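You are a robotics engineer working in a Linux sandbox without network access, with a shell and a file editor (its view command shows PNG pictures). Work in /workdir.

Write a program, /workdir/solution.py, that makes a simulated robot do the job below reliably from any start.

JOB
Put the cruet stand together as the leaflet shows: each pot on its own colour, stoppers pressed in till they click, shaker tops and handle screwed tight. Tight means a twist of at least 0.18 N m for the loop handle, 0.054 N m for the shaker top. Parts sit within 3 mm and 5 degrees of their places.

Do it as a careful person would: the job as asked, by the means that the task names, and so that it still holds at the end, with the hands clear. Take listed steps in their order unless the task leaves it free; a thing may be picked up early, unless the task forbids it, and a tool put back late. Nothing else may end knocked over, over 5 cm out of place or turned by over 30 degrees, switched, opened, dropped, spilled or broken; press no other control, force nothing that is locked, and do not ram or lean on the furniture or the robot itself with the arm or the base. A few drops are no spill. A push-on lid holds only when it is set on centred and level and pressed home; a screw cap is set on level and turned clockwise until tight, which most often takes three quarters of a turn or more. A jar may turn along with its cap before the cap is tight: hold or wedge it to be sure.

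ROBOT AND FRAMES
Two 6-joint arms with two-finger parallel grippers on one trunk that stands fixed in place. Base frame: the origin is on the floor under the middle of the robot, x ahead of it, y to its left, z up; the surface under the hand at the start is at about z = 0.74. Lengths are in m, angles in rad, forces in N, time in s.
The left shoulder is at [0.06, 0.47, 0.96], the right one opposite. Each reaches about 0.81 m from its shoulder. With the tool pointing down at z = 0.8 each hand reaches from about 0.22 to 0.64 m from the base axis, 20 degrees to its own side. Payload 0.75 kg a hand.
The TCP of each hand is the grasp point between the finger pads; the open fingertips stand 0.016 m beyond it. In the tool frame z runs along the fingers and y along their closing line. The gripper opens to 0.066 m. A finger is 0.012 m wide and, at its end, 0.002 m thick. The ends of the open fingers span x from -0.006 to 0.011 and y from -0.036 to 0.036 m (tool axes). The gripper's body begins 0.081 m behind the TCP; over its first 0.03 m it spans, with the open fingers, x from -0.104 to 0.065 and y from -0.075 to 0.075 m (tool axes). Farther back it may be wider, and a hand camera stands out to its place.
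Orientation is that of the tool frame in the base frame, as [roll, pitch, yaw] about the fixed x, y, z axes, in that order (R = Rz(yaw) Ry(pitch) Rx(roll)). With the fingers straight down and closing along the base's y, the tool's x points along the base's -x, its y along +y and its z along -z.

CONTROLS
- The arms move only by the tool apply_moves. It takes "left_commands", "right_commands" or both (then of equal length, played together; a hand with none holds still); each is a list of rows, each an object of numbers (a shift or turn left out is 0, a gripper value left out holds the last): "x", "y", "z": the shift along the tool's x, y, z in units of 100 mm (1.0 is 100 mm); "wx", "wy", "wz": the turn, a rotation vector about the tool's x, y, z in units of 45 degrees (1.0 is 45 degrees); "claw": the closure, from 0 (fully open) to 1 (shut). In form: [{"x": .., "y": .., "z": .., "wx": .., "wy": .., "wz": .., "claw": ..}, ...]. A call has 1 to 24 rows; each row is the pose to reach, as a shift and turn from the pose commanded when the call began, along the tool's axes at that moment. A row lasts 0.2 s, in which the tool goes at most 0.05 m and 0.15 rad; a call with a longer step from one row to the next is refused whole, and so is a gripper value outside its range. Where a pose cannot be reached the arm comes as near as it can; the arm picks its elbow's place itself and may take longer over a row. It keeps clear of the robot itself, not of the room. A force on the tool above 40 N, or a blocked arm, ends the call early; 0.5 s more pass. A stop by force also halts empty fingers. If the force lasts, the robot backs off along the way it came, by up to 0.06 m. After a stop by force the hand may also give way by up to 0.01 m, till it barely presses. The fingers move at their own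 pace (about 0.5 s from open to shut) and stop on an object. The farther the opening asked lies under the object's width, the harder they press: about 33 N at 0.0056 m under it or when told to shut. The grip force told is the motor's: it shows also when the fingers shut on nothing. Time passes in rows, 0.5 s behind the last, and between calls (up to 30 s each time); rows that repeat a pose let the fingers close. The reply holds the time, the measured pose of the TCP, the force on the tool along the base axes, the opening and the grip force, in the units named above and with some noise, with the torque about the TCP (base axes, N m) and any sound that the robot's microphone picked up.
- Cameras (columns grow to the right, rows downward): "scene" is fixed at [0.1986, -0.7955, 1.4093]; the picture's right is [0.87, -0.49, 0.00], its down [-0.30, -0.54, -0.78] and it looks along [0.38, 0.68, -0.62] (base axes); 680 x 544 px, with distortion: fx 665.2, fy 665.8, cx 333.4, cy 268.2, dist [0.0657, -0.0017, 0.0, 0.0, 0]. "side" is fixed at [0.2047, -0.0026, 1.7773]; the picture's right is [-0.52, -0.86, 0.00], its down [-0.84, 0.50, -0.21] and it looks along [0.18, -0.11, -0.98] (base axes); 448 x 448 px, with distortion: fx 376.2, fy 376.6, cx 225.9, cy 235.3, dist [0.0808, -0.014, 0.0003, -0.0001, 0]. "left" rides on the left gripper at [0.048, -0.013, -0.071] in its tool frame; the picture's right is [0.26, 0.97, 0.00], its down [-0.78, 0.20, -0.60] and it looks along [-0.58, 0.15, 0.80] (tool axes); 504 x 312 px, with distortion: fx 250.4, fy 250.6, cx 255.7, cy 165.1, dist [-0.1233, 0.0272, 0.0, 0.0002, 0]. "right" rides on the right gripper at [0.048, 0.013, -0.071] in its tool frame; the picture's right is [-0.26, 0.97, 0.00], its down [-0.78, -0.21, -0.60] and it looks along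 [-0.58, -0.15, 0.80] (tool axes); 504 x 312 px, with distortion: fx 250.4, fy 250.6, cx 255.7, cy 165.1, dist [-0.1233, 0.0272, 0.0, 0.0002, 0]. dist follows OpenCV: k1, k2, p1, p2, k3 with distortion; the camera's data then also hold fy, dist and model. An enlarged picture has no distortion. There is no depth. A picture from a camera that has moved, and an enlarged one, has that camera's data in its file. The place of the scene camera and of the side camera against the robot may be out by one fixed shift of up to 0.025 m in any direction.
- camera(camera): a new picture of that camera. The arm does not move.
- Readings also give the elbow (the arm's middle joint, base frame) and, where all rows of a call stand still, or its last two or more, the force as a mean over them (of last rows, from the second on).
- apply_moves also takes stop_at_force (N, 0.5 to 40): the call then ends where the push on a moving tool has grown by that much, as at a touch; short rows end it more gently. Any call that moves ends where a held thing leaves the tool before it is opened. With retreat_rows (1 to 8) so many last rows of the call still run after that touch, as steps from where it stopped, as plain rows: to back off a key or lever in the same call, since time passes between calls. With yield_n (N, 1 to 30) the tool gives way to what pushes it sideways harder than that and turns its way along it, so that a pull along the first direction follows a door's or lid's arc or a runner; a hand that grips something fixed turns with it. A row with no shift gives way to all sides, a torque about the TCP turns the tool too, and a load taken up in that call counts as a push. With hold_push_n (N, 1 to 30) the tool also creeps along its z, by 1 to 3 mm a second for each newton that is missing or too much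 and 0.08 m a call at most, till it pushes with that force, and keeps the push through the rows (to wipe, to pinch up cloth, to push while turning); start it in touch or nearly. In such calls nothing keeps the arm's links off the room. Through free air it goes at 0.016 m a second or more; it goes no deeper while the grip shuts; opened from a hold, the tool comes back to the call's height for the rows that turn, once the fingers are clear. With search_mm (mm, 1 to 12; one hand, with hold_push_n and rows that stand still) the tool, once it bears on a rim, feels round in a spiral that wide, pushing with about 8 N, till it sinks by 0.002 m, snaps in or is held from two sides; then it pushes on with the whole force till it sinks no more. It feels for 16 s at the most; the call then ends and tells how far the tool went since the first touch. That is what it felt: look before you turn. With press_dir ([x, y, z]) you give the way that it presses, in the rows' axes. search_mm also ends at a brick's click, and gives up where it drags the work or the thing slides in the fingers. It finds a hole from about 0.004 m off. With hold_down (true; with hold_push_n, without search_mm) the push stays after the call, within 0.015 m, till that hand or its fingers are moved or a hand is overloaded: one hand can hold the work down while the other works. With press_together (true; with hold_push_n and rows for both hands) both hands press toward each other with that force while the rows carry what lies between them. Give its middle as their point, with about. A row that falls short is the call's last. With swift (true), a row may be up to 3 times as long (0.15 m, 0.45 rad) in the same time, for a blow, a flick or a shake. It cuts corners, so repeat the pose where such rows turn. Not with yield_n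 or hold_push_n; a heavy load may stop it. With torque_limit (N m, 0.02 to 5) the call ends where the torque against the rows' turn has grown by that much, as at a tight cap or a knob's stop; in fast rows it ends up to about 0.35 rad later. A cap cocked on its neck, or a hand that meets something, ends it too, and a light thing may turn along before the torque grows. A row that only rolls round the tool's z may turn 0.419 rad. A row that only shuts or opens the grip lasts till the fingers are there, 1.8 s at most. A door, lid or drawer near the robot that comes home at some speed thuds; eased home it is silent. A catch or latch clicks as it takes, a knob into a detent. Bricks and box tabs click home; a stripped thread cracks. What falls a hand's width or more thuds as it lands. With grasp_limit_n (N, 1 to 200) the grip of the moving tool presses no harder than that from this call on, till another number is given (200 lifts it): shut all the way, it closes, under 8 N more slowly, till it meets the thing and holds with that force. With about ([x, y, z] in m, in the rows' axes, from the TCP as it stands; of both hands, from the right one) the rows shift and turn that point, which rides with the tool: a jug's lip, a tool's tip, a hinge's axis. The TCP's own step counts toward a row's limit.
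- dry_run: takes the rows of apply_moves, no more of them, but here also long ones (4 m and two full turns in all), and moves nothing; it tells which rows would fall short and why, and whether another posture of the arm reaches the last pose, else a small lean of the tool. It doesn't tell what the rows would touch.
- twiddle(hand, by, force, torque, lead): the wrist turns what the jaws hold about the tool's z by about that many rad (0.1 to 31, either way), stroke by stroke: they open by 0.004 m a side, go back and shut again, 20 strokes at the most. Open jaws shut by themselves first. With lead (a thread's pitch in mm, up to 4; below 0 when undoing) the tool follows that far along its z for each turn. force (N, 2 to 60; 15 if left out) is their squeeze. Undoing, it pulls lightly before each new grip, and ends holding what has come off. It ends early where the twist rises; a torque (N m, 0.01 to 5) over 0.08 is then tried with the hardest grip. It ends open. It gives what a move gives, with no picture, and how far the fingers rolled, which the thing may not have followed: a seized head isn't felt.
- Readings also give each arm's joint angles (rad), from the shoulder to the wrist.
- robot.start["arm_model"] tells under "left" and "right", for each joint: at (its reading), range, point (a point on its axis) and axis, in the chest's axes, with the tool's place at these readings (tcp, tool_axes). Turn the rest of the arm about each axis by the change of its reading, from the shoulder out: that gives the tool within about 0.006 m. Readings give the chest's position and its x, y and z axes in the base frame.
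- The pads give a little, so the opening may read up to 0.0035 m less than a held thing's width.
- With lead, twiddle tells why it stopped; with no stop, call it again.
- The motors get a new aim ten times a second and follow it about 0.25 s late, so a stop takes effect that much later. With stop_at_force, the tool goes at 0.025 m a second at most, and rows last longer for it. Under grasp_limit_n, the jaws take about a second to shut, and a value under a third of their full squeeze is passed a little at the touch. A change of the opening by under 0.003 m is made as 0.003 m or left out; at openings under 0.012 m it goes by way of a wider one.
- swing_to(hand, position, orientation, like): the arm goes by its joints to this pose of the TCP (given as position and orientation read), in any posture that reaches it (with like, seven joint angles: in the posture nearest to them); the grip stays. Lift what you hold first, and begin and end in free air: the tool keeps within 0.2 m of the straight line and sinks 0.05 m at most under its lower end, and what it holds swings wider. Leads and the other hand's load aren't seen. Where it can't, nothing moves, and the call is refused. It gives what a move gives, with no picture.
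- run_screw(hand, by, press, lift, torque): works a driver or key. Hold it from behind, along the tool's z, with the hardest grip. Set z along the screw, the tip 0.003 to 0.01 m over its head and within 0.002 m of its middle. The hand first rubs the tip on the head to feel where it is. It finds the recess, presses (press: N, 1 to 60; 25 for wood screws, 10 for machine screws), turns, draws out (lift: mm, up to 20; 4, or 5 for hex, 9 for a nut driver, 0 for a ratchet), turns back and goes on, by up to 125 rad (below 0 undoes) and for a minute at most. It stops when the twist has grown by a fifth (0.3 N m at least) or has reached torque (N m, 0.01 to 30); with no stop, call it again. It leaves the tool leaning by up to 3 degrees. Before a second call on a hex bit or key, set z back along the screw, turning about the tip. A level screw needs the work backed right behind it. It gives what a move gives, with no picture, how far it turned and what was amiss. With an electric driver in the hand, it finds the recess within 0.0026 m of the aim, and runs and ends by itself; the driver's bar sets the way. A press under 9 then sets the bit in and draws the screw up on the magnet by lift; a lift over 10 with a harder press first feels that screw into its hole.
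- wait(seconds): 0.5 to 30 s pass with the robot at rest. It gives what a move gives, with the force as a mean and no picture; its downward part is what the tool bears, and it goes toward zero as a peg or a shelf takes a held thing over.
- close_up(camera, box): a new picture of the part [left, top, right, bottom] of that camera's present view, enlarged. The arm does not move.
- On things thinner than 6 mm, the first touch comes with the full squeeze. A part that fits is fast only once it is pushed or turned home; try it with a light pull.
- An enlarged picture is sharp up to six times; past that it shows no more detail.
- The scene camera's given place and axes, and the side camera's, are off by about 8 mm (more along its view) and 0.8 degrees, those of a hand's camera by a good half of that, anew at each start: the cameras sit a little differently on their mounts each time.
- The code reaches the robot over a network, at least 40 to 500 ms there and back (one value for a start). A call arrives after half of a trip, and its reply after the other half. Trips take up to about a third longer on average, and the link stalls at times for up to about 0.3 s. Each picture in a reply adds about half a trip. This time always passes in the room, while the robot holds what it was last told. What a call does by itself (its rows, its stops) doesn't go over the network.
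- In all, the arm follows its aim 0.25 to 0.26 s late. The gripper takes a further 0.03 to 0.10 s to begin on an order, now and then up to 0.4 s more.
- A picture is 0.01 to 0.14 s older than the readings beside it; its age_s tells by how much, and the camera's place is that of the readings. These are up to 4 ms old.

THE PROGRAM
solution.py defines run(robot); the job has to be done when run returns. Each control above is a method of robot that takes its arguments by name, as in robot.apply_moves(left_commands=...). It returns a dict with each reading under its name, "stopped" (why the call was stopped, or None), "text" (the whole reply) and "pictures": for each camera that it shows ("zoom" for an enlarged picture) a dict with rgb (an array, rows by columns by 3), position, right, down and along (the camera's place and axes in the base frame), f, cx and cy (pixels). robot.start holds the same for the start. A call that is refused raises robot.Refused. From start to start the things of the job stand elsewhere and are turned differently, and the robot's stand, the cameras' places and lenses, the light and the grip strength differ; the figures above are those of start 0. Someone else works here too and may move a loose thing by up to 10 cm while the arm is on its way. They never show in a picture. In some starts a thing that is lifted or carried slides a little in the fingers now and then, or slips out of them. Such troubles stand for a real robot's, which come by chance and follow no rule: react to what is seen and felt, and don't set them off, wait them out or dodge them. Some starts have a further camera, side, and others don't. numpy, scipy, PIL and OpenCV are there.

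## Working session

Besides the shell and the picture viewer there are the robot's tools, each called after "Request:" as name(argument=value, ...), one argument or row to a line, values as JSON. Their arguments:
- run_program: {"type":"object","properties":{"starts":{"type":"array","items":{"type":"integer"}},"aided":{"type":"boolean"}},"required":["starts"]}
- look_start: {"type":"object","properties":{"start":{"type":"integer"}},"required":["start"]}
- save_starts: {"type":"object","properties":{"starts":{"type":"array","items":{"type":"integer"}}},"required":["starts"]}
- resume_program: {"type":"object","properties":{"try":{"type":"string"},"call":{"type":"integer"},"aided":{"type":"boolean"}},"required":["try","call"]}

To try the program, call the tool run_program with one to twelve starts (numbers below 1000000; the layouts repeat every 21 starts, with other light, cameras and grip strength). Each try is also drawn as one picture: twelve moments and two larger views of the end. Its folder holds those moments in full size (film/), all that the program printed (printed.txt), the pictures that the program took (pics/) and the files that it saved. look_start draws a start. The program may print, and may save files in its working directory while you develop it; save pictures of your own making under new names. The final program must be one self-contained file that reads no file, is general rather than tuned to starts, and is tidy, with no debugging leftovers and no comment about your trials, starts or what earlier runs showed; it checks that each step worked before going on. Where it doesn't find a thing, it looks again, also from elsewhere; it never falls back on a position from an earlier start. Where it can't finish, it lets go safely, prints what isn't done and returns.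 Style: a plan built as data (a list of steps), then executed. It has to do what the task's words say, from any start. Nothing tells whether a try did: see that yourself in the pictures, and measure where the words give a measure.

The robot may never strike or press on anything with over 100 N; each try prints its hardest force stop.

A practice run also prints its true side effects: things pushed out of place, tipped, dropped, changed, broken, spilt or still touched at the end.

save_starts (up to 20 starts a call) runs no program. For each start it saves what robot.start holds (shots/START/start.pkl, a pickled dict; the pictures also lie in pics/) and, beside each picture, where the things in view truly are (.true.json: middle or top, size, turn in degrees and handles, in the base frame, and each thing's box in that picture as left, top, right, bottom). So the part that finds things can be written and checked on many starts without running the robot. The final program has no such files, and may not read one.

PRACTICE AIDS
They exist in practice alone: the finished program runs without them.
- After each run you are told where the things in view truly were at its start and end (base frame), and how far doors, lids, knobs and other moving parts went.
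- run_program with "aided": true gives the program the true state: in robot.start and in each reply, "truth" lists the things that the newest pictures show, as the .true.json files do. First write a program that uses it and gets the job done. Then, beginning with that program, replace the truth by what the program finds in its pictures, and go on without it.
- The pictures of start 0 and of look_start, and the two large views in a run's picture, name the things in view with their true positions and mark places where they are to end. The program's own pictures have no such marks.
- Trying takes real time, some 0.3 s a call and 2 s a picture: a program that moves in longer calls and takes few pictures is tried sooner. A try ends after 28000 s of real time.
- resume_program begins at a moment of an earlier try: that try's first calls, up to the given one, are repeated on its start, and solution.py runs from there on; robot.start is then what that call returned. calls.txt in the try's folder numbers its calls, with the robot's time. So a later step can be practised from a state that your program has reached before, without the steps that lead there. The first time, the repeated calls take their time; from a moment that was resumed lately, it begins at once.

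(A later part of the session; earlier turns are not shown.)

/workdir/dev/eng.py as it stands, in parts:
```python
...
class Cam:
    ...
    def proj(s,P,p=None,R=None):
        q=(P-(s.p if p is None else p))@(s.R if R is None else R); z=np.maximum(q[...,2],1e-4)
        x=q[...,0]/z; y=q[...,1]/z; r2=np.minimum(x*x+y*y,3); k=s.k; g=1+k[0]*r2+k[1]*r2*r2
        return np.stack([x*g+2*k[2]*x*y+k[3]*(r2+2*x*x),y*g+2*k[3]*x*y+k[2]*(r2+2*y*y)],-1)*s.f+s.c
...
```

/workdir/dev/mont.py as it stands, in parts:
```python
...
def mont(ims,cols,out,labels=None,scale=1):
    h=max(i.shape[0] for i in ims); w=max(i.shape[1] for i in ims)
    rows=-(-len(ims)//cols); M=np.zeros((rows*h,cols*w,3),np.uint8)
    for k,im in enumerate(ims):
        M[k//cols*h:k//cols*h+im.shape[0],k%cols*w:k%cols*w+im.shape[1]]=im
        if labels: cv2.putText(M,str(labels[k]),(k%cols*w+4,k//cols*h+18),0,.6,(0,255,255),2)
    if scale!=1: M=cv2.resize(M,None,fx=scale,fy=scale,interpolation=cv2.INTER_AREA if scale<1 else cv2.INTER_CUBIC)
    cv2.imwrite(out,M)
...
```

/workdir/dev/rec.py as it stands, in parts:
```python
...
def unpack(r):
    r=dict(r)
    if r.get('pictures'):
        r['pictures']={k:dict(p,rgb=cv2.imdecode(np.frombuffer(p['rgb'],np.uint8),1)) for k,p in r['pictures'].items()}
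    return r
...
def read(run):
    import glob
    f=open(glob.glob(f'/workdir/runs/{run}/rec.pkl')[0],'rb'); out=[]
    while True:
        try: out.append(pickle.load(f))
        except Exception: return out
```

Request:
run_program(
  starts=[32,33,34,35,36,37,38,39,40,41],
  aided=true,
)

```text
start 32: the program ran to its end; ended at 146 s after 114 calls; force stops 0; side effects: none; picture: runs/010_start32/film.png
truly, at the start (base frame, m): cruet base middle [0.561, 0.275, 0.777], turned 153.0 degrees; spacer collar middle [0.343, 0.503, 0.755], turned 150.0 degrees; ring gallery middle [0.596, 0.517, 0.75], turned -83.0 degrees; oil cruet middle [0.613, 0.095, 0.794], turned -68.0 degrees; vinegar cruet middle [0.715, 0.07, 0.794], turned 4.0 degrees; sauce cruet middle [0.683, -0.019, 0.794], turned 90.0 degrees; salt shaker middle [0.319, -0.047, 0.77], turned 106.0 degrees; mustard crock middle [0.418, 0.029, 0.766], turned -141.0 degrees; mustard liner middle [0.331, 0.066, 0.765], turned 0.0 degrees; mustard lid middle [0.531, -0.021, 0.753], turned -144.0 degrees; pepper shaker middle [0.462, 0.124, 0.77], turned 6.0 degrees; loop handle middle [0.348, 0.394, 0.753], turned 146.0 degrees; oil stopper middle [0.33, 0.174, 0.75], turned -55.0 degrees; vinegar stopper middle [0.489, 0.47, 0.75], turned 144.0 degrees; sauce stopper middle [0.402, 0.101, 0.75], turned -146.0 degrees; shaker top middle [0.385, 0.169, 0.75], turned 89.0 degrees
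truly, at the end (base frame, m): cruet base middle [0.561, 0.275, 0.777], turned 153.0 degrees; spacer collar middle [0.343, 0.503, 0.755], turned 150.0 degrees; ring gallery middle [0.596, 0.517, 0.75], turned -83.0 degrees; oil cruet middle [0.613, 0.095, 0.794], turned -68.0 degrees; vinegar cruet middle [0.715, 0.07, 0.794], turned 4.0 degrees; sauce cruet middle [0.683, -0.019, 0.794], turned 90.0 degrees; salt shaker middle [0.319, -0.047, 0.77], turned 106.0 degrees; mustard crock middle [0.418, 0.029, 0.766], turned -141.0 degrees; mustard liner middle [0.331, 0.066, 0.765], turned 0.0 degrees; mustard lid middle [0.531, -0.021, 0.753], turned -144.0 degrees; pepper shaker middle [0.462, 0.124, 0.77], turned 6.0 degrees; loop handle middle [0.348, 0.394, 0.753], turned 146.0 degrees; oil stopper middle [0.33, 0.174, 0.75], turned -55.0 degrees; vinegar stopper middle [0.489, 0.47, 0.75], turned 144.0 degrees; sauce stopper middle [0.402, 0.101, 0.75], turned -146.0 degrees; shaker top middle [0.385, 0.169, 0.75], turned 89.0 degrees
left 2048
right 31

start 33: the program ran to its end; ended at 138 s after 114 calls; force stops 0; side effects: none; picture: runs/010_start33/film.png
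truly, at the start (base frame, m): cruet base middle [0.503, -0.057, 0.777], turned 16.0 degrees; spacer collar middle [0.335, -0.02, 0.755], turned -65.0 degrees; ring gallery middle [0.583, 0.156, 0.75], turned 104.0 degrees; oil cruet middle [0.749, -0.333, 0.794], turned -67.0 degrees; vinegar cruet middle [0.314, -0.299, 0.794], turned -165.0 degrees; sauce cruet middle [0.486, -0.21, 0.794], turned 117.0 degrees; salt shaker middle [0.335, -0.222, 0.77], turned -113.0 degrees; mustard crock middle [0.537, -0.381, 0.766], turned -129.0 degrees; mustard liner middle [0.682, -0.265, 0.765], turned 1.0 degrees; mustard lid middle [0.409, -0.37, 0.753], turned -170.0 degrees; pepper shaker middle [0.354, -0.109, 0.77], turned -113.0 degrees; loop handle middle [0.447, 0.09, 0.748], turned 40.0 degrees; oil stopper middle [0.336, 0.293, 0.75], turned 139.0 degrees; vinegar stopper middle [0.279, 0.022, 0.75], turned -109.0 degrees; sauce stopper middle [0.414, -0.222, 0.75], turned -150.0 degrees; shaker top middle [0.561, -0.249, 0.75], turned 107.0 degrees
truly, at the end (base frame, m): cruet base middle [0.503, -0.057, 0.777], turned 16.0 degrees; spacer collar middle [0.335, -0.02, 0.755], turned -65.0 degrees; ring gallery middle [0.583, 0.156, 0.75], turned 104.0 degrees; oil cruet middle [0.749, -0.333, 0.794], turned -67.0 degrees; vinegar cruet middle [0.314, -0.299, 0.794], turned -165.0 degrees; sauce cruet middle [0.486, -0.21, 0.794], turned 117.0 degrees; salt shaker middle [0.335, -0.222, 0.77], turned -113.0 degrees; mustard crock middle [0.537, -0.381, 0.766], turned -129.0 degrees; mustard liner middle [0.682, -0.265, 0.765], turned 1.0 degrees; mustard lid middle [0.409, -0.37, 0.753], turned -170.0 degrees; pepper shaker middle [0.354, -0.109, 0.77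], turned -113.0 degrees; loop handle middle [0.447, 0.09, 0.748], turned 40.0 degrees; oil stopper middle [0.336, 0.293, 0.75], turned 139.0 degrees; vinegar stopper middle [0.279, 0.022, 0.75], turned -109.0 degrees; sauce stopper middle [0.414, -0.222, 0.75], turned -150.0 degrees; shaker top middle [0.561, -0.249, 0.75], turned 107.0 degrees
left 993
right 1649

start 34: the program ran to its end; ended at 150 s after 117 calls; force stops 0; side effects: none; picture: runs/010_start34/film.png
truly, at the start (base frame, m): cruet base middle [0.5, 0.055, 0.777], turned -85.0 degrees; spacer collar middle [0.303, 0.219, 0.755], turned -168.0 degrees; ring gallery middle [0.639, 0.248, 0.75], turned -175.0 degrees; oil cruet middle [0.491, -0.12, 0.794], turned 83.0 degrees; vinegar cruet middle [0.658, -0.054, 0.794], turned 3.0 degrees; sauce cruet middle [0.639, 0.112, 0.794], turned -1.0 degrees; salt shaker middle [0.346, 0.078, 0.77], turned -85.0 degrees; mustard crock middle [0.716, -0.183, 0.766], turned -122.0 degrees; mustard liner middle [0.314, -0.142, 0.765], turned -164.0 degrees; mustard lid middle [0.415, -0.237, 0.753], turned 26.0 degrees; pepper shaker middle [0.573, -0.072, 0.77], turned 89.0 degrees; loop handle middle [0.489, 0.283, 0.748], turned -17.0 degrees; oil stopper middle [0.309, 0.324, 0.75], turned -139.0 degrees; vinegar stopper middle [0.351, -0.07, 0.75], turned -152.0 degrees; sauce stopper middle [0.422, 0.189, 0.75], turned 149.0 degrees; shaker top middle [0.347, 0.154, 0.75], turned 152.0 degrees
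truly, at the end (base frame, m): cruet base middle [0.5, 0.055, 0.777], turned -85.0 degrees; spacer collar middle [0.303, 0.219, 0.755], turned -168.0 degrees; ring gallery middle [0.639, 0.248, 0.75], turned -175.0 degrees; oil cruet middle [0.491, -0.12, 0.794], turned 83.0 degrees; vinegar cruet middle [0.658, -0.054, 0.794], turned 3.0 degrees; sauce cruet middle [0.639, 0.112, 0.794], turned -1.0 degrees; salt shaker middle [0.346, 0.078, 0.77], turned -85.0 degrees; mustard crock middle [0.716, -0.183, 0.766], turned -122.0 degrees; mustard liner middle [0.314, -0.142, 0.765], turned -164.0 degrees; mustard lid middle [0.415, -0.237, 0.753], turned 26.0 degrees; pepper shaker middle [0.573, -0.072, 0.77], turned 89.0 degrees; loop handle middle [0.489, 0.283, 0.748], turned -17.0 degrees; oil stopper middle [0.309, 0.324, 0.75], turned -139.0 degrees; vinegar stopper middle [0.351, -0.07, 0.75], turned -152.0 degrees; sauce stopper middle [0.422, 0.189, 0.75], turned 149.0 degrees; shaker top middle [0.347, 0.154, 0.75], turned 152.0 degrees
left 1650
right 1023

start 35: the program ran to its end; ended at 131 s after 114 calls; force stops 0; side effects: none; picture: runs/010_start35/film.png
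truly, at the start (base frame, m): cruet base middle [0.536, -0.04, 0.777], turned -93.0 degrees; spacer collar middle [0.385, -0.033, 0.755], turned -13.0 degrees; ring gallery middle [0.599, 0.166, 0.75], turned 74.0 degrees; oil cruet middle [0.666, -0.237, 0.794], turned -67.0 degrees; vinegar cruet middle [0.676, -0.072, 0.794], turned -161.0 degrees; sauce cruet middle [0.511, -0.275, 0.794], turned 166.0 degrees; salt shaker middle [0.571, -0.175, 0.77], turned -1.0 degrees; mustard crock middle [0.334, -0.305, 0.766], turned 43.0 degrees; mustard liner middle [0.338, -0.125, 0.765], turned -172.0 degrees; mustard lid middle [0.745, -0.31, 0.753], turned -93.0 degrees; pepper shaker middle [0.445, -0.269, 0.77], turned 0.0 degrees; loop handle middle [0.346, 0.096, 0.753], turned -91.0 degrees; oil stopper middle [0.299, 0.184, 0.75], turned -120.0 degrees; vinegar stopper middle [0.41, 0.015, 0.75], turned -28.0 degrees; sauce stopper middle [0.401, -0.089, 0.75], turned 161.0 degrees; shaker top middle [0.332, -0.241, 0.75], turned 87.0 degrees
truly, at the end (base frame, m): cruet base middle [0.536, -0.04, 0.777], turned -93.0 degrees; spacer collar middle [0.385, -0.033, 0.755], turned -13.0 degrees; ring gallery middle [0.599, 0.166, 0.75], turned 74.0 degrees; oil cruet middle [0.666, -0.237, 0.794], turned -67.0 degrees; vinegar cruet middle [0.676, -0.072, 0.794], turned -161.0 degrees; sauce cruet middle [0.511, -0.275, 0.794], turned 166.0 degrees; salt shaker middle [0.571, -0.175, 0.77], turned -1.0 degrees; mustard crock middle [0.334, -0.305, 0.766], turned 43.0 degrees; mustard liner middle [0.338, -0.125, 0.765], turned -172.0 degrees; mustard lid middle [0.745, -0.31, 0.753], turned -93.0 degrees; pepper shaker middle [0.445, -0.269, 0.77],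 turned 0.0 degrees; loop handle middle [0.346, 0.096, 0.753], turned -91.0 degrees; oil stopper middle [0.299, 0.184, 0.75], turned -120.0 degrees; vinegar stopper middle [0.41, 0.015, 0.75], turned -28.0 degrees; sauce stopper middle [0.401, -0.089, 0.75], turned 161.0 degrees; shaker top middle [0.332, -0.241, 0.75], turned 87.0 degrees
left 964
right 1446

start 36: the program ran to its end; ended at 130 s after 115 calls; force stops 0; side effects: none; picture: runs/010_start36/film.png
truly, at the start (base frame, m): cruet base middle [0.471, -0.05, 0.777], turned -86.0 degrees; spacer collar middle [0.648, -0.109, 0.755], turned 52.0 degrees; ring gallery middle [0.566, 0.149, 0.75], turned -78.0 degrees; oil cruet middle [0.347, -0.209, 0.794], turned -173.0 degrees; vinegar cruet middle [0.609, -0.259, 0.794], turned 123.0 degrees; sauce cruet middle [0.588, -0.376, 0.794], turned -175.0 degrees; salt shaker middle [0.578, -0.181, 0.77], turned 92.0 degrees; mustard crock middle [0.51, -0.365, 0.766], turned 111.0 degrees; mustard liner middle [0.647, -0.164, 0.765], turned -13.0 degrees; mustard lid middle [0.39, -0.366, 0.753], turned 100.0 degrees; pepper shaker middle [0.44, -0.258, 0.77], turned 69.0 degrees; loop handle middle [0.334, 0.026, 0.756], turned 117.0 degrees; oil stopper middle [0.401, 0.225, 0.75], turned 113.0 degrees; vinegar stopper middle [0.274, -0.084, 0.75], turned -102.0 degrees; sauce stopper middle [0.276, -0.138, 0.75], turned -178.0 degrees; shaker top middle [0.376, -0.295, 0.75], turned -55.0 degrees
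truly, at the end (base frame, m): cruet base middle [0.471, -0.05, 0.777], turned -86.0 degrees; spacer collar middle [0.648, -0.109, 0.755], turned 52.0 degrees; ring gallery middle [0.566, 0.149, 0.75], turned -78.0 degrees; oil cruet middle [0.347, -0.209, 0.794], turned -173.0 degrees; vinegar cruet middle [0.609, -0.259, 0.794], turned 123.0 degrees; sauce cruet middle [0.588, -0.376, 0.794], turned -175.0 degrees; salt shaker middle [0.578, -0.181, 0.77], turned 92.0 degrees; mustard crock middle [0.51, -0.365, 0.766], turned 111.0 degrees; mustard liner middle [0.647, -0.164, 0.765], turned -13.0 degrees; mustard lid middle [0.39, -0.366, 0.753], turned 100.0 degrees; pepper shaker middle [0.44, -0.258, 0.77], turned 69.0 degrees; loop handle middle [0.334, 0.026, 0.756], turned 117.0 degrees; oil stopper middle [0.401, 0.225, 0.75], turned 113.0 degrees; vinegar stopper middle [0.274, -0.084, 0.75], turned -102.0 degrees; sauce stopper middle [0.276, -0.138, 0.75], turned -178.0 degrees; shaker top middle [0.376, -0.295, 0.75], turned -55.0 degrees
left 1139
right 1683

start 37: the program ran to its end; ended at 132 s after 113 calls; force stops 0; side effects: none; picture: runs/010_start37/film.png
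truly, at the start (base frame, m): cruet base middle [0.604, 0.118, 0.777], turned 88.0 degrees; spacer collar middle [0.407, 0.144, 0.755], turned 105.0 degrees; ring gallery middle [0.619, 0.351, 0.75], turned -91.0 degrees; oil cruet middle [0.409, -0.101, 0.794], turned -56.0 degrees; vinegar cruet middle [0.582, -0.16, 0.794], turned -157.0 degrees; sauce cruet middle [0.486, -0.046, 0.794], turned -142.0 degrees; salt shaker middle [0.336, -0.004, 0.77], turned -29.0 degrees; mustard crock middle [0.425, 0.027, 0.766], turned -29.0 degrees; mustard liner middle [0.655, -0.099, 0.765], turned 27.0 degrees; mustard lid middle [0.276, 0.122, 0.753], turned 80.0 degrees; pepper shaker middle [0.385, -0.177, 0.77], turned -155.0 degrees; loop handle middle [0.299, 0.355, 0.748], turned 151.0 degrees; oil stopper middle [0.451, 0.127, 0.75], turned 164.0 degrees; vinegar stopper middle [0.466, 0.307, 0.75], turned 115.0 degrees; sauce stopper middle [0.396, 0.325, 0.75], turned 159.0 degrees; shaker top middle [0.305, -0.072, 0.75], turned -120.0 degrees
truly, at the end (base frame, m): cruet base middle [0.604, 0.118, 0.777], turned 88.0 degrees; spacer collar middle [0.407, 0.144, 0.755], turned 105.0 degrees; ring gallery middle [0.619, 0.351, 0.75], turned -91.0 degrees; oil cruet middle [0.409, -0.101, 0.794], turned -56.0 degrees; vinegar cruet middle [0.582, -0.16, 0.794], turned -157.0 degrees; sauce cruet middle [0.486, -0.046, 0.794], turned -142.0 degrees; salt shaker middle [0.336, -0.004, 0.77], turned -29.0 degrees; mustard crock middle [0.425, 0.027, 0.766], turned -29.0 degrees; mustard liner middle [0.655, -0.099, 0.765], turned 27.0 degrees; mustard lid middle [0.276, 0.122, 0.753], turned 80.0 degrees; pepper shaker middle [0.385, -0.177, 0.77], turned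 -155.0 degrees; loop handle middle [0.299, 0.355, 0.748], turned 151.0 degrees; oil stopper middle [0.451, 0.127, 0.75], turned 164.0 degrees; vinegar stopper middle [0.466, 0.307, 0.75], turned 115.0 degrees; sauce stopper middle [0.396, 0.325, 0.75], turned 159.0 degrees; shaker top middle [0.305, -0.072, 0.75], turned -120.0 degrees
left 1510
right 340

start 38: the program ran to its end; ended at 186 s after 116 calls; force stops 0; side effects: none; picture: runs/010_start38/film.png
truly, at the start (base frame, m): cruet base middle [0.576, -0.017, 0.777], turned -97.0 degrees; spacer collar middle [0.677, 0.177, 0.755], turned -46.0 degrees; ring gallery middle [0.554, 0.184, 0.75], turned -100.0 degrees; oil cruet middle [0.688, -0.183, 0.794], turned -170.0 degrees; vinegar cruet middle [0.57, -0.236, 0.794], turned 90.0 degrees; sauce cruet middle [0.585, -0.316, 0.794], turned 23.0 degrees; salt shaker middle [0.4, -0.225, 0.77], turned 51.0 degrees; mustard crock middle [0.587, -0.163, 0.766], turned 78.0 degrees; mustard liner middle [0.329, -0.132, 0.765], turned 40.0 degrees; mustard lid middle [0.5, -0.233, 0.753], turned -14.0 degrees; pepper shaker middle [0.711, -0.339, 0.77], turned 14.0 degrees; loop handle middle [0.339, 0.182, 0.752], turned 154.0 degrees; oil stopper middle [0.426, 0.299, 0.75], turned -166.0 degrees; vinegar stopper middle [0.393, 0.031, 0.75], turned 156.0 degrees; sauce stopper middle [0.392, -0.153, 0.75], turned -137.0 degrees; shaker top middle [0.338, -0.029, 0.75], turned -108.0 degrees
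truly, at the end (base frame, m): cruet base middle [0.576, -0.017, 0.777], turned -97.0 degrees; spacer collar middle [0.677, 0.177, 0.755], turned -46.0 degrees; ring gallery middle [0.554, 0.184, 0.75], turned -100.0 degrees; oil cruet middle [0.688, -0.183, 0.794], turned -170.0 degrees; vinegar cruet middle [0.57, -0.236, 0.794], turned 90.0 degrees; sauce cruet middle [0.585, -0.316, 0.794], turned 23.0 degrees; salt shaker middle [0.4, -0.225, 0.77], turned 51.0 degrees; mustard crock middle [0.587, -0.163, 0.766], turned 78.0 degrees; mustard liner middle [0.329, -0.132, 0.765], turned 40.0 degrees; mustard lid middle [0.5, -0.233, 0.753], turned -14.0 degrees; pepper shaker middle [0.711, -0.339, 0.77], turned 14.0 degrees; loop handle middle [0.339, 0.182, 0.752], turned 154.0 degrees; oil stopper middle [0.426, 0.299, 0.75], turned -166.0 degrees; vinegar stopper middle [0.393, 0.031, 0.75], turned 156.0 degrees; sauce stopper middle [0.392, -0.153, 0.75], turned -137.0 degrees; shaker top middle [0.338, -0.029, 0.75], turned -108.0 degrees
left 941
right 1118

start 39: the program ran to its end; ended at 142 s after 116 calls; force stops 0; side effects: none; picture: runs/010_start39/film.png
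truly, at the start (base frame, m): cruet base middle [0.464, -0.059, 0.777], turned -2.0 degrees; spacer collar middle [0.59, -0.106, 0.755], turned -57.0 degrees; ring gallery middle [0.569, 0.214, 0.75], turned -98.0 degrees; oil cruet middle [0.588, 0.087, 0.794], turned 111.0 degrees; vinegar cruet middle [0.573, -0.216, 0.794], turned 132.0 degrees; sauce cruet middle [0.49, -0.231, 0.794], turned 163.0 degrees; salt shaker middle [0.518, -0.299, 0.77], turned -93.0 degrees; mustard crock middle [0.303, -0.128, 0.766], turned -50.0 degrees; mustard liner middle [0.643, -0.202, 0.765], turned -30.0 degrees; mustard lid middle [0.409, -0.251, 0.753], turned 88.0 degrees; pepper shaker middle [0.285, -0.208, 0.77], turned 53.0 degrees; loop handle middle [0.395, 0.238, 0.753], turned 95.0 degrees; oil stopper middle [0.404, 0.115, 0.75], turned -166.0 degrees; vinegar stopper middle [0.335, 0.312, 0.75], turned 97.0 degrees; sauce stopper middle [0.264, 0.265, 0.75], turned -18.0 degrees; shaker top middle [0.271, 0.154, 0.75], turned 167.0 degrees
truly, at the end (base frame, m): cruet base middle [0.464, -0.059, 0.777], turned -2.0 degrees; spacer collar middle [0.59, -0.106, 0.755], turned -57.0 degrees; ring gallery middle [0.569, 0.214, 0.75], turned -98.0 degrees; oil cruet middle [0.588, 0.087, 0.794], turned 111.0 degrees; vinegar cruet middle [0.573, -0.216, 0.794], turned 132.0 degrees; sauce cruet middle [0.49, -0.231, 0.794], turned 163.0 degrees; salt shaker middle [0.518, -0.299, 0.77], turned -93.0 degrees; mustard crock middle [0.303, -0.128, 0.766], turned -50.0 degrees; mustard liner middle [0.643, -0.202, 0.765], turned -30.0 degrees; mustard lid middle [0.409, -0.251, 0.753], turned 88.0 degrees; pepper shaker middle [0.285, -0.208, 0.77], turned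 53.0 degrees; loop handle middle [0.395, 0.238, 0.753], turned 95.0 degrees; oil stopper middle [0.404, 0.115, 0.75], turned -166.0 degrees; vinegar stopper middle [0.335, 0.312, 0.75], turned 97.0 degrees; sauce stopper middle [0.264, 0.265, 0.75], turned -18.0 degrees; shaker top middle [0.271, 0.154, 0.75], turned 167.0 degrees
left 1103
right 1723

start 40: the program ran to its end; ended at 132 s after 113 calls; force stops 0; side effects: none; picture: runs/010_start40/film.png
truly, at the start (base frame, m): cruet base middle [0.554, 0.057, 0.777], turned 25.0 degrees; spacer collar middle [0.332, 0.078, 0.755], turned 121.0 degrees; ring gallery middle [0.483, 0.275, 0.75], turned 93.0 degrees; oil cruet middle [0.645, -0.165, 0.794], turned -170.0 degrees; vinegar cruet middle [0.436, -0.249, 0.794], turned -127.0 degrees; sauce cruet middle [0.508, -0.262, 0.794], turned 119.0 degrees; salt shaker middle [0.358, -0.245, 0.77], turned -1.0 degrees; mustard crock middle [0.615, -0.273, 0.766], turned 121.0 degrees; mustard liner middle [0.341, -0.173, 0.765], turned -94.0 degrees; mustard lid middle [0.636, -0.092, 0.753], turned -172.0 degrees; pepper shaker middle [0.557, -0.118, 0.77], turned -43.0 degrees; loop handle middle [0.407, -0.029, 0.748], turned 110.0 degrees; oil stopper middle [0.343, 0.181, 0.76], turned 11.0 degrees; vinegar stopper middle [0.342, 0.021, 0.75], turned 117.0 degrees; sauce stopper middle [0.439, -0.133, 0.75], turned 157.0 degrees; shaker top middle [0.276, -0.092, 0.75], turned -102.0 degrees
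truly, at the end (base frame, m): cruet base middle [0.554, 0.057, 0.777], turned 25.0 degrees; spacer collar middle [0.332, 0.078, 0.755], turned 121.0 degrees; ring gallery middle [0.483, 0.275, 0.75], turned 93.0 degrees; oil cruet middle [0.645, -0.165, 0.794], turned -170.0 degrees; vinegar cruet middle [0.436, -0.249, 0.794], turned -127.0 degrees; sauce cruet middle [0.508, -0.262, 0.794], turned 119.0 degrees; salt shaker middle [0.358, -0.245, 0.77], turned -1.0 degrees; mustard crock middle [0.615, -0.273, 0.766], turned 121.0 degrees; mustard liner middle [0.341, -0.173, 0.765], turned -94.0 degrees; mustard lid middle [0.636, -0.092, 0.753], turned -172.0 degrees; pepper shaker middle [0.557, -0.118, 0.77], turned -43.0 degrees; loop handle middle [0.407, -0.029, 0.748], turned 110.0 degrees; vinegar stopper middle [0.342, 0.021, 0.75], turned 117.0 degrees; sauce stopper middle [0.439, -0.133, 0.75], turned 157.0 degrees; shaker top middle [0.276, -0.092, 0.75], turned -102.0 degrees; shaker top middle [0.279, -0.245, 0.75], turned 67.0 degrees
left 1448
right 801

start 41: the program ran to its end; ended at 137 s after 115 calls; force stops 0; side effects: none; picture: runs/010_start41/film.png
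truly, at the start (base frame, m): cruet base middle [0.49, 0.03, 0.777], turned -90.0 degrees; spacer collar middle [0.325, -0.052, 0.755], turned -154.0 degrees; ring gallery middle [0.555, 0.23, 0.75], turned -168.0 degrees; oil cruet middle [0.279, 0.021, 0.794], turned 106.0 degrees; vinegar cruet middle [0.672, -0.002, 0.794], turned 108.0 degrees; sauce cruet middle [0.296, -0.171, 0.794], turned -50.0 degrees; salt shaker middle [0.646, 0.089, 0.77], turned -73.0 degrees; mustard crock middle [0.511, -0.188, 0.766], turned 27.0 degrees; mustard liner middle [0.417, -0.209, 0.765], turned -73.0 degrees; mustard lid middle [0.389, -0.106, 0.753], turned 22.0 degrees; pepper shaker middle [0.608, -0.121, 0.77], turned 5.0 degrees; loop handle middle [0.414, 0.189, 0.751], turned -2.0 degrees; oil stopper middle [0.363, 0.106, 0.75], turned -109.0 degrees; vinegar stopper middle [0.281, -0.049, 0.75], turned -177.0 degrees; sauce stopper middle [0.288, 0.229, 0.75], turned 126.0 degrees; shaker top middle [0.348, 0.025, 0.75], turned -4.0 degrees
truly, at the end (base frame, m): cruet base middle [0.49, 0.03, 0.777], turned -90.0 degrees; spacer collar middle [0.325, -0.052, 0.755], turned -154.0 degrees; ring gallery middle [0.555, 0.23, 0.75], turned -168.0 degrees; oil cruet middle [0.279, 0.021, 0.794], turned 106.0 degrees; vinegar cruet middle [0.672, -0.002, 0.794], turned 108.0 degrees; sauce cruet middle [0.296, -0.171, 0.794], turned -50.0 degrees; salt shaker middle [0.646, 0.089, 0.77], turned -73.0 degrees; mustard crock middle [0.511, -0.188, 0.766], turned 27.0 degrees; mustard liner middle [0.417, -0.209, 0.765], turned -73.0 degrees; mustard lid middle [0.389, -0.106, 0.753], turned 22.0 degrees; pepper shaker middle [0.608, -0.121, 0.77], turned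 5.0 degrees; loop handle middle [0.414, 0.189, 0.751], turned -2.0 degrees; oil stopper middle [0.363, 0.106, 0.75], turned -109.0 degrees; vinegar stopper middle [0.281, -0.049, 0.75], turned -177.0 degrees; sauce stopper middle [0.288, 0.229, 0.75], turned 126.0 degrees; shaker top middle [0.348, 0.025, 0.75], turned -4.0 degrees
left 1569
right 1192
```

```bash
cd /workdir
cat > tmp/ov.py <<'E'
import sys; sys.path[:0]=['/workdir/src','/workdir/dev']
from a_math import *; import rec; from eng import Cam; from mont import mont
ims=[]
for s in range(21,42):
    L=rec.read(f'0*_start{s}' if s!=23 else '009_start23')
    z=[l for l in L if l[0]=='close_up' and l[1]['camera']=='side']
    if not z: print('no side',s); continue
    c=Cam(rec.unpack(z[0][2])['pictures']['zoom'])
    y,x=np.meshgrid(np.arange(.72,-.52,-.002),np.arange(.9,.18,-.002)); uv=c.proj(np.stack([x,y,0*x+.74],-1)).astype(np.float32)
    im=cv2.remap(c.rgb[:,:,::-1],uv[...,0],uv[...,1],1)
    for sy in (.47,-.47): cv2.circle(im,(int((.72-sy)*500),int((.9-.06)*500)),int(.57*500),(0,255,255),1)
    ims.append(im)
mont(ims[:12],3,'tmp/m.png',list(range(12))); mont(ims[12:],3,'tmp/m2.png',list(range(12,21)))
E
python3 tmp/ov.py
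```

```text
(no output)
```

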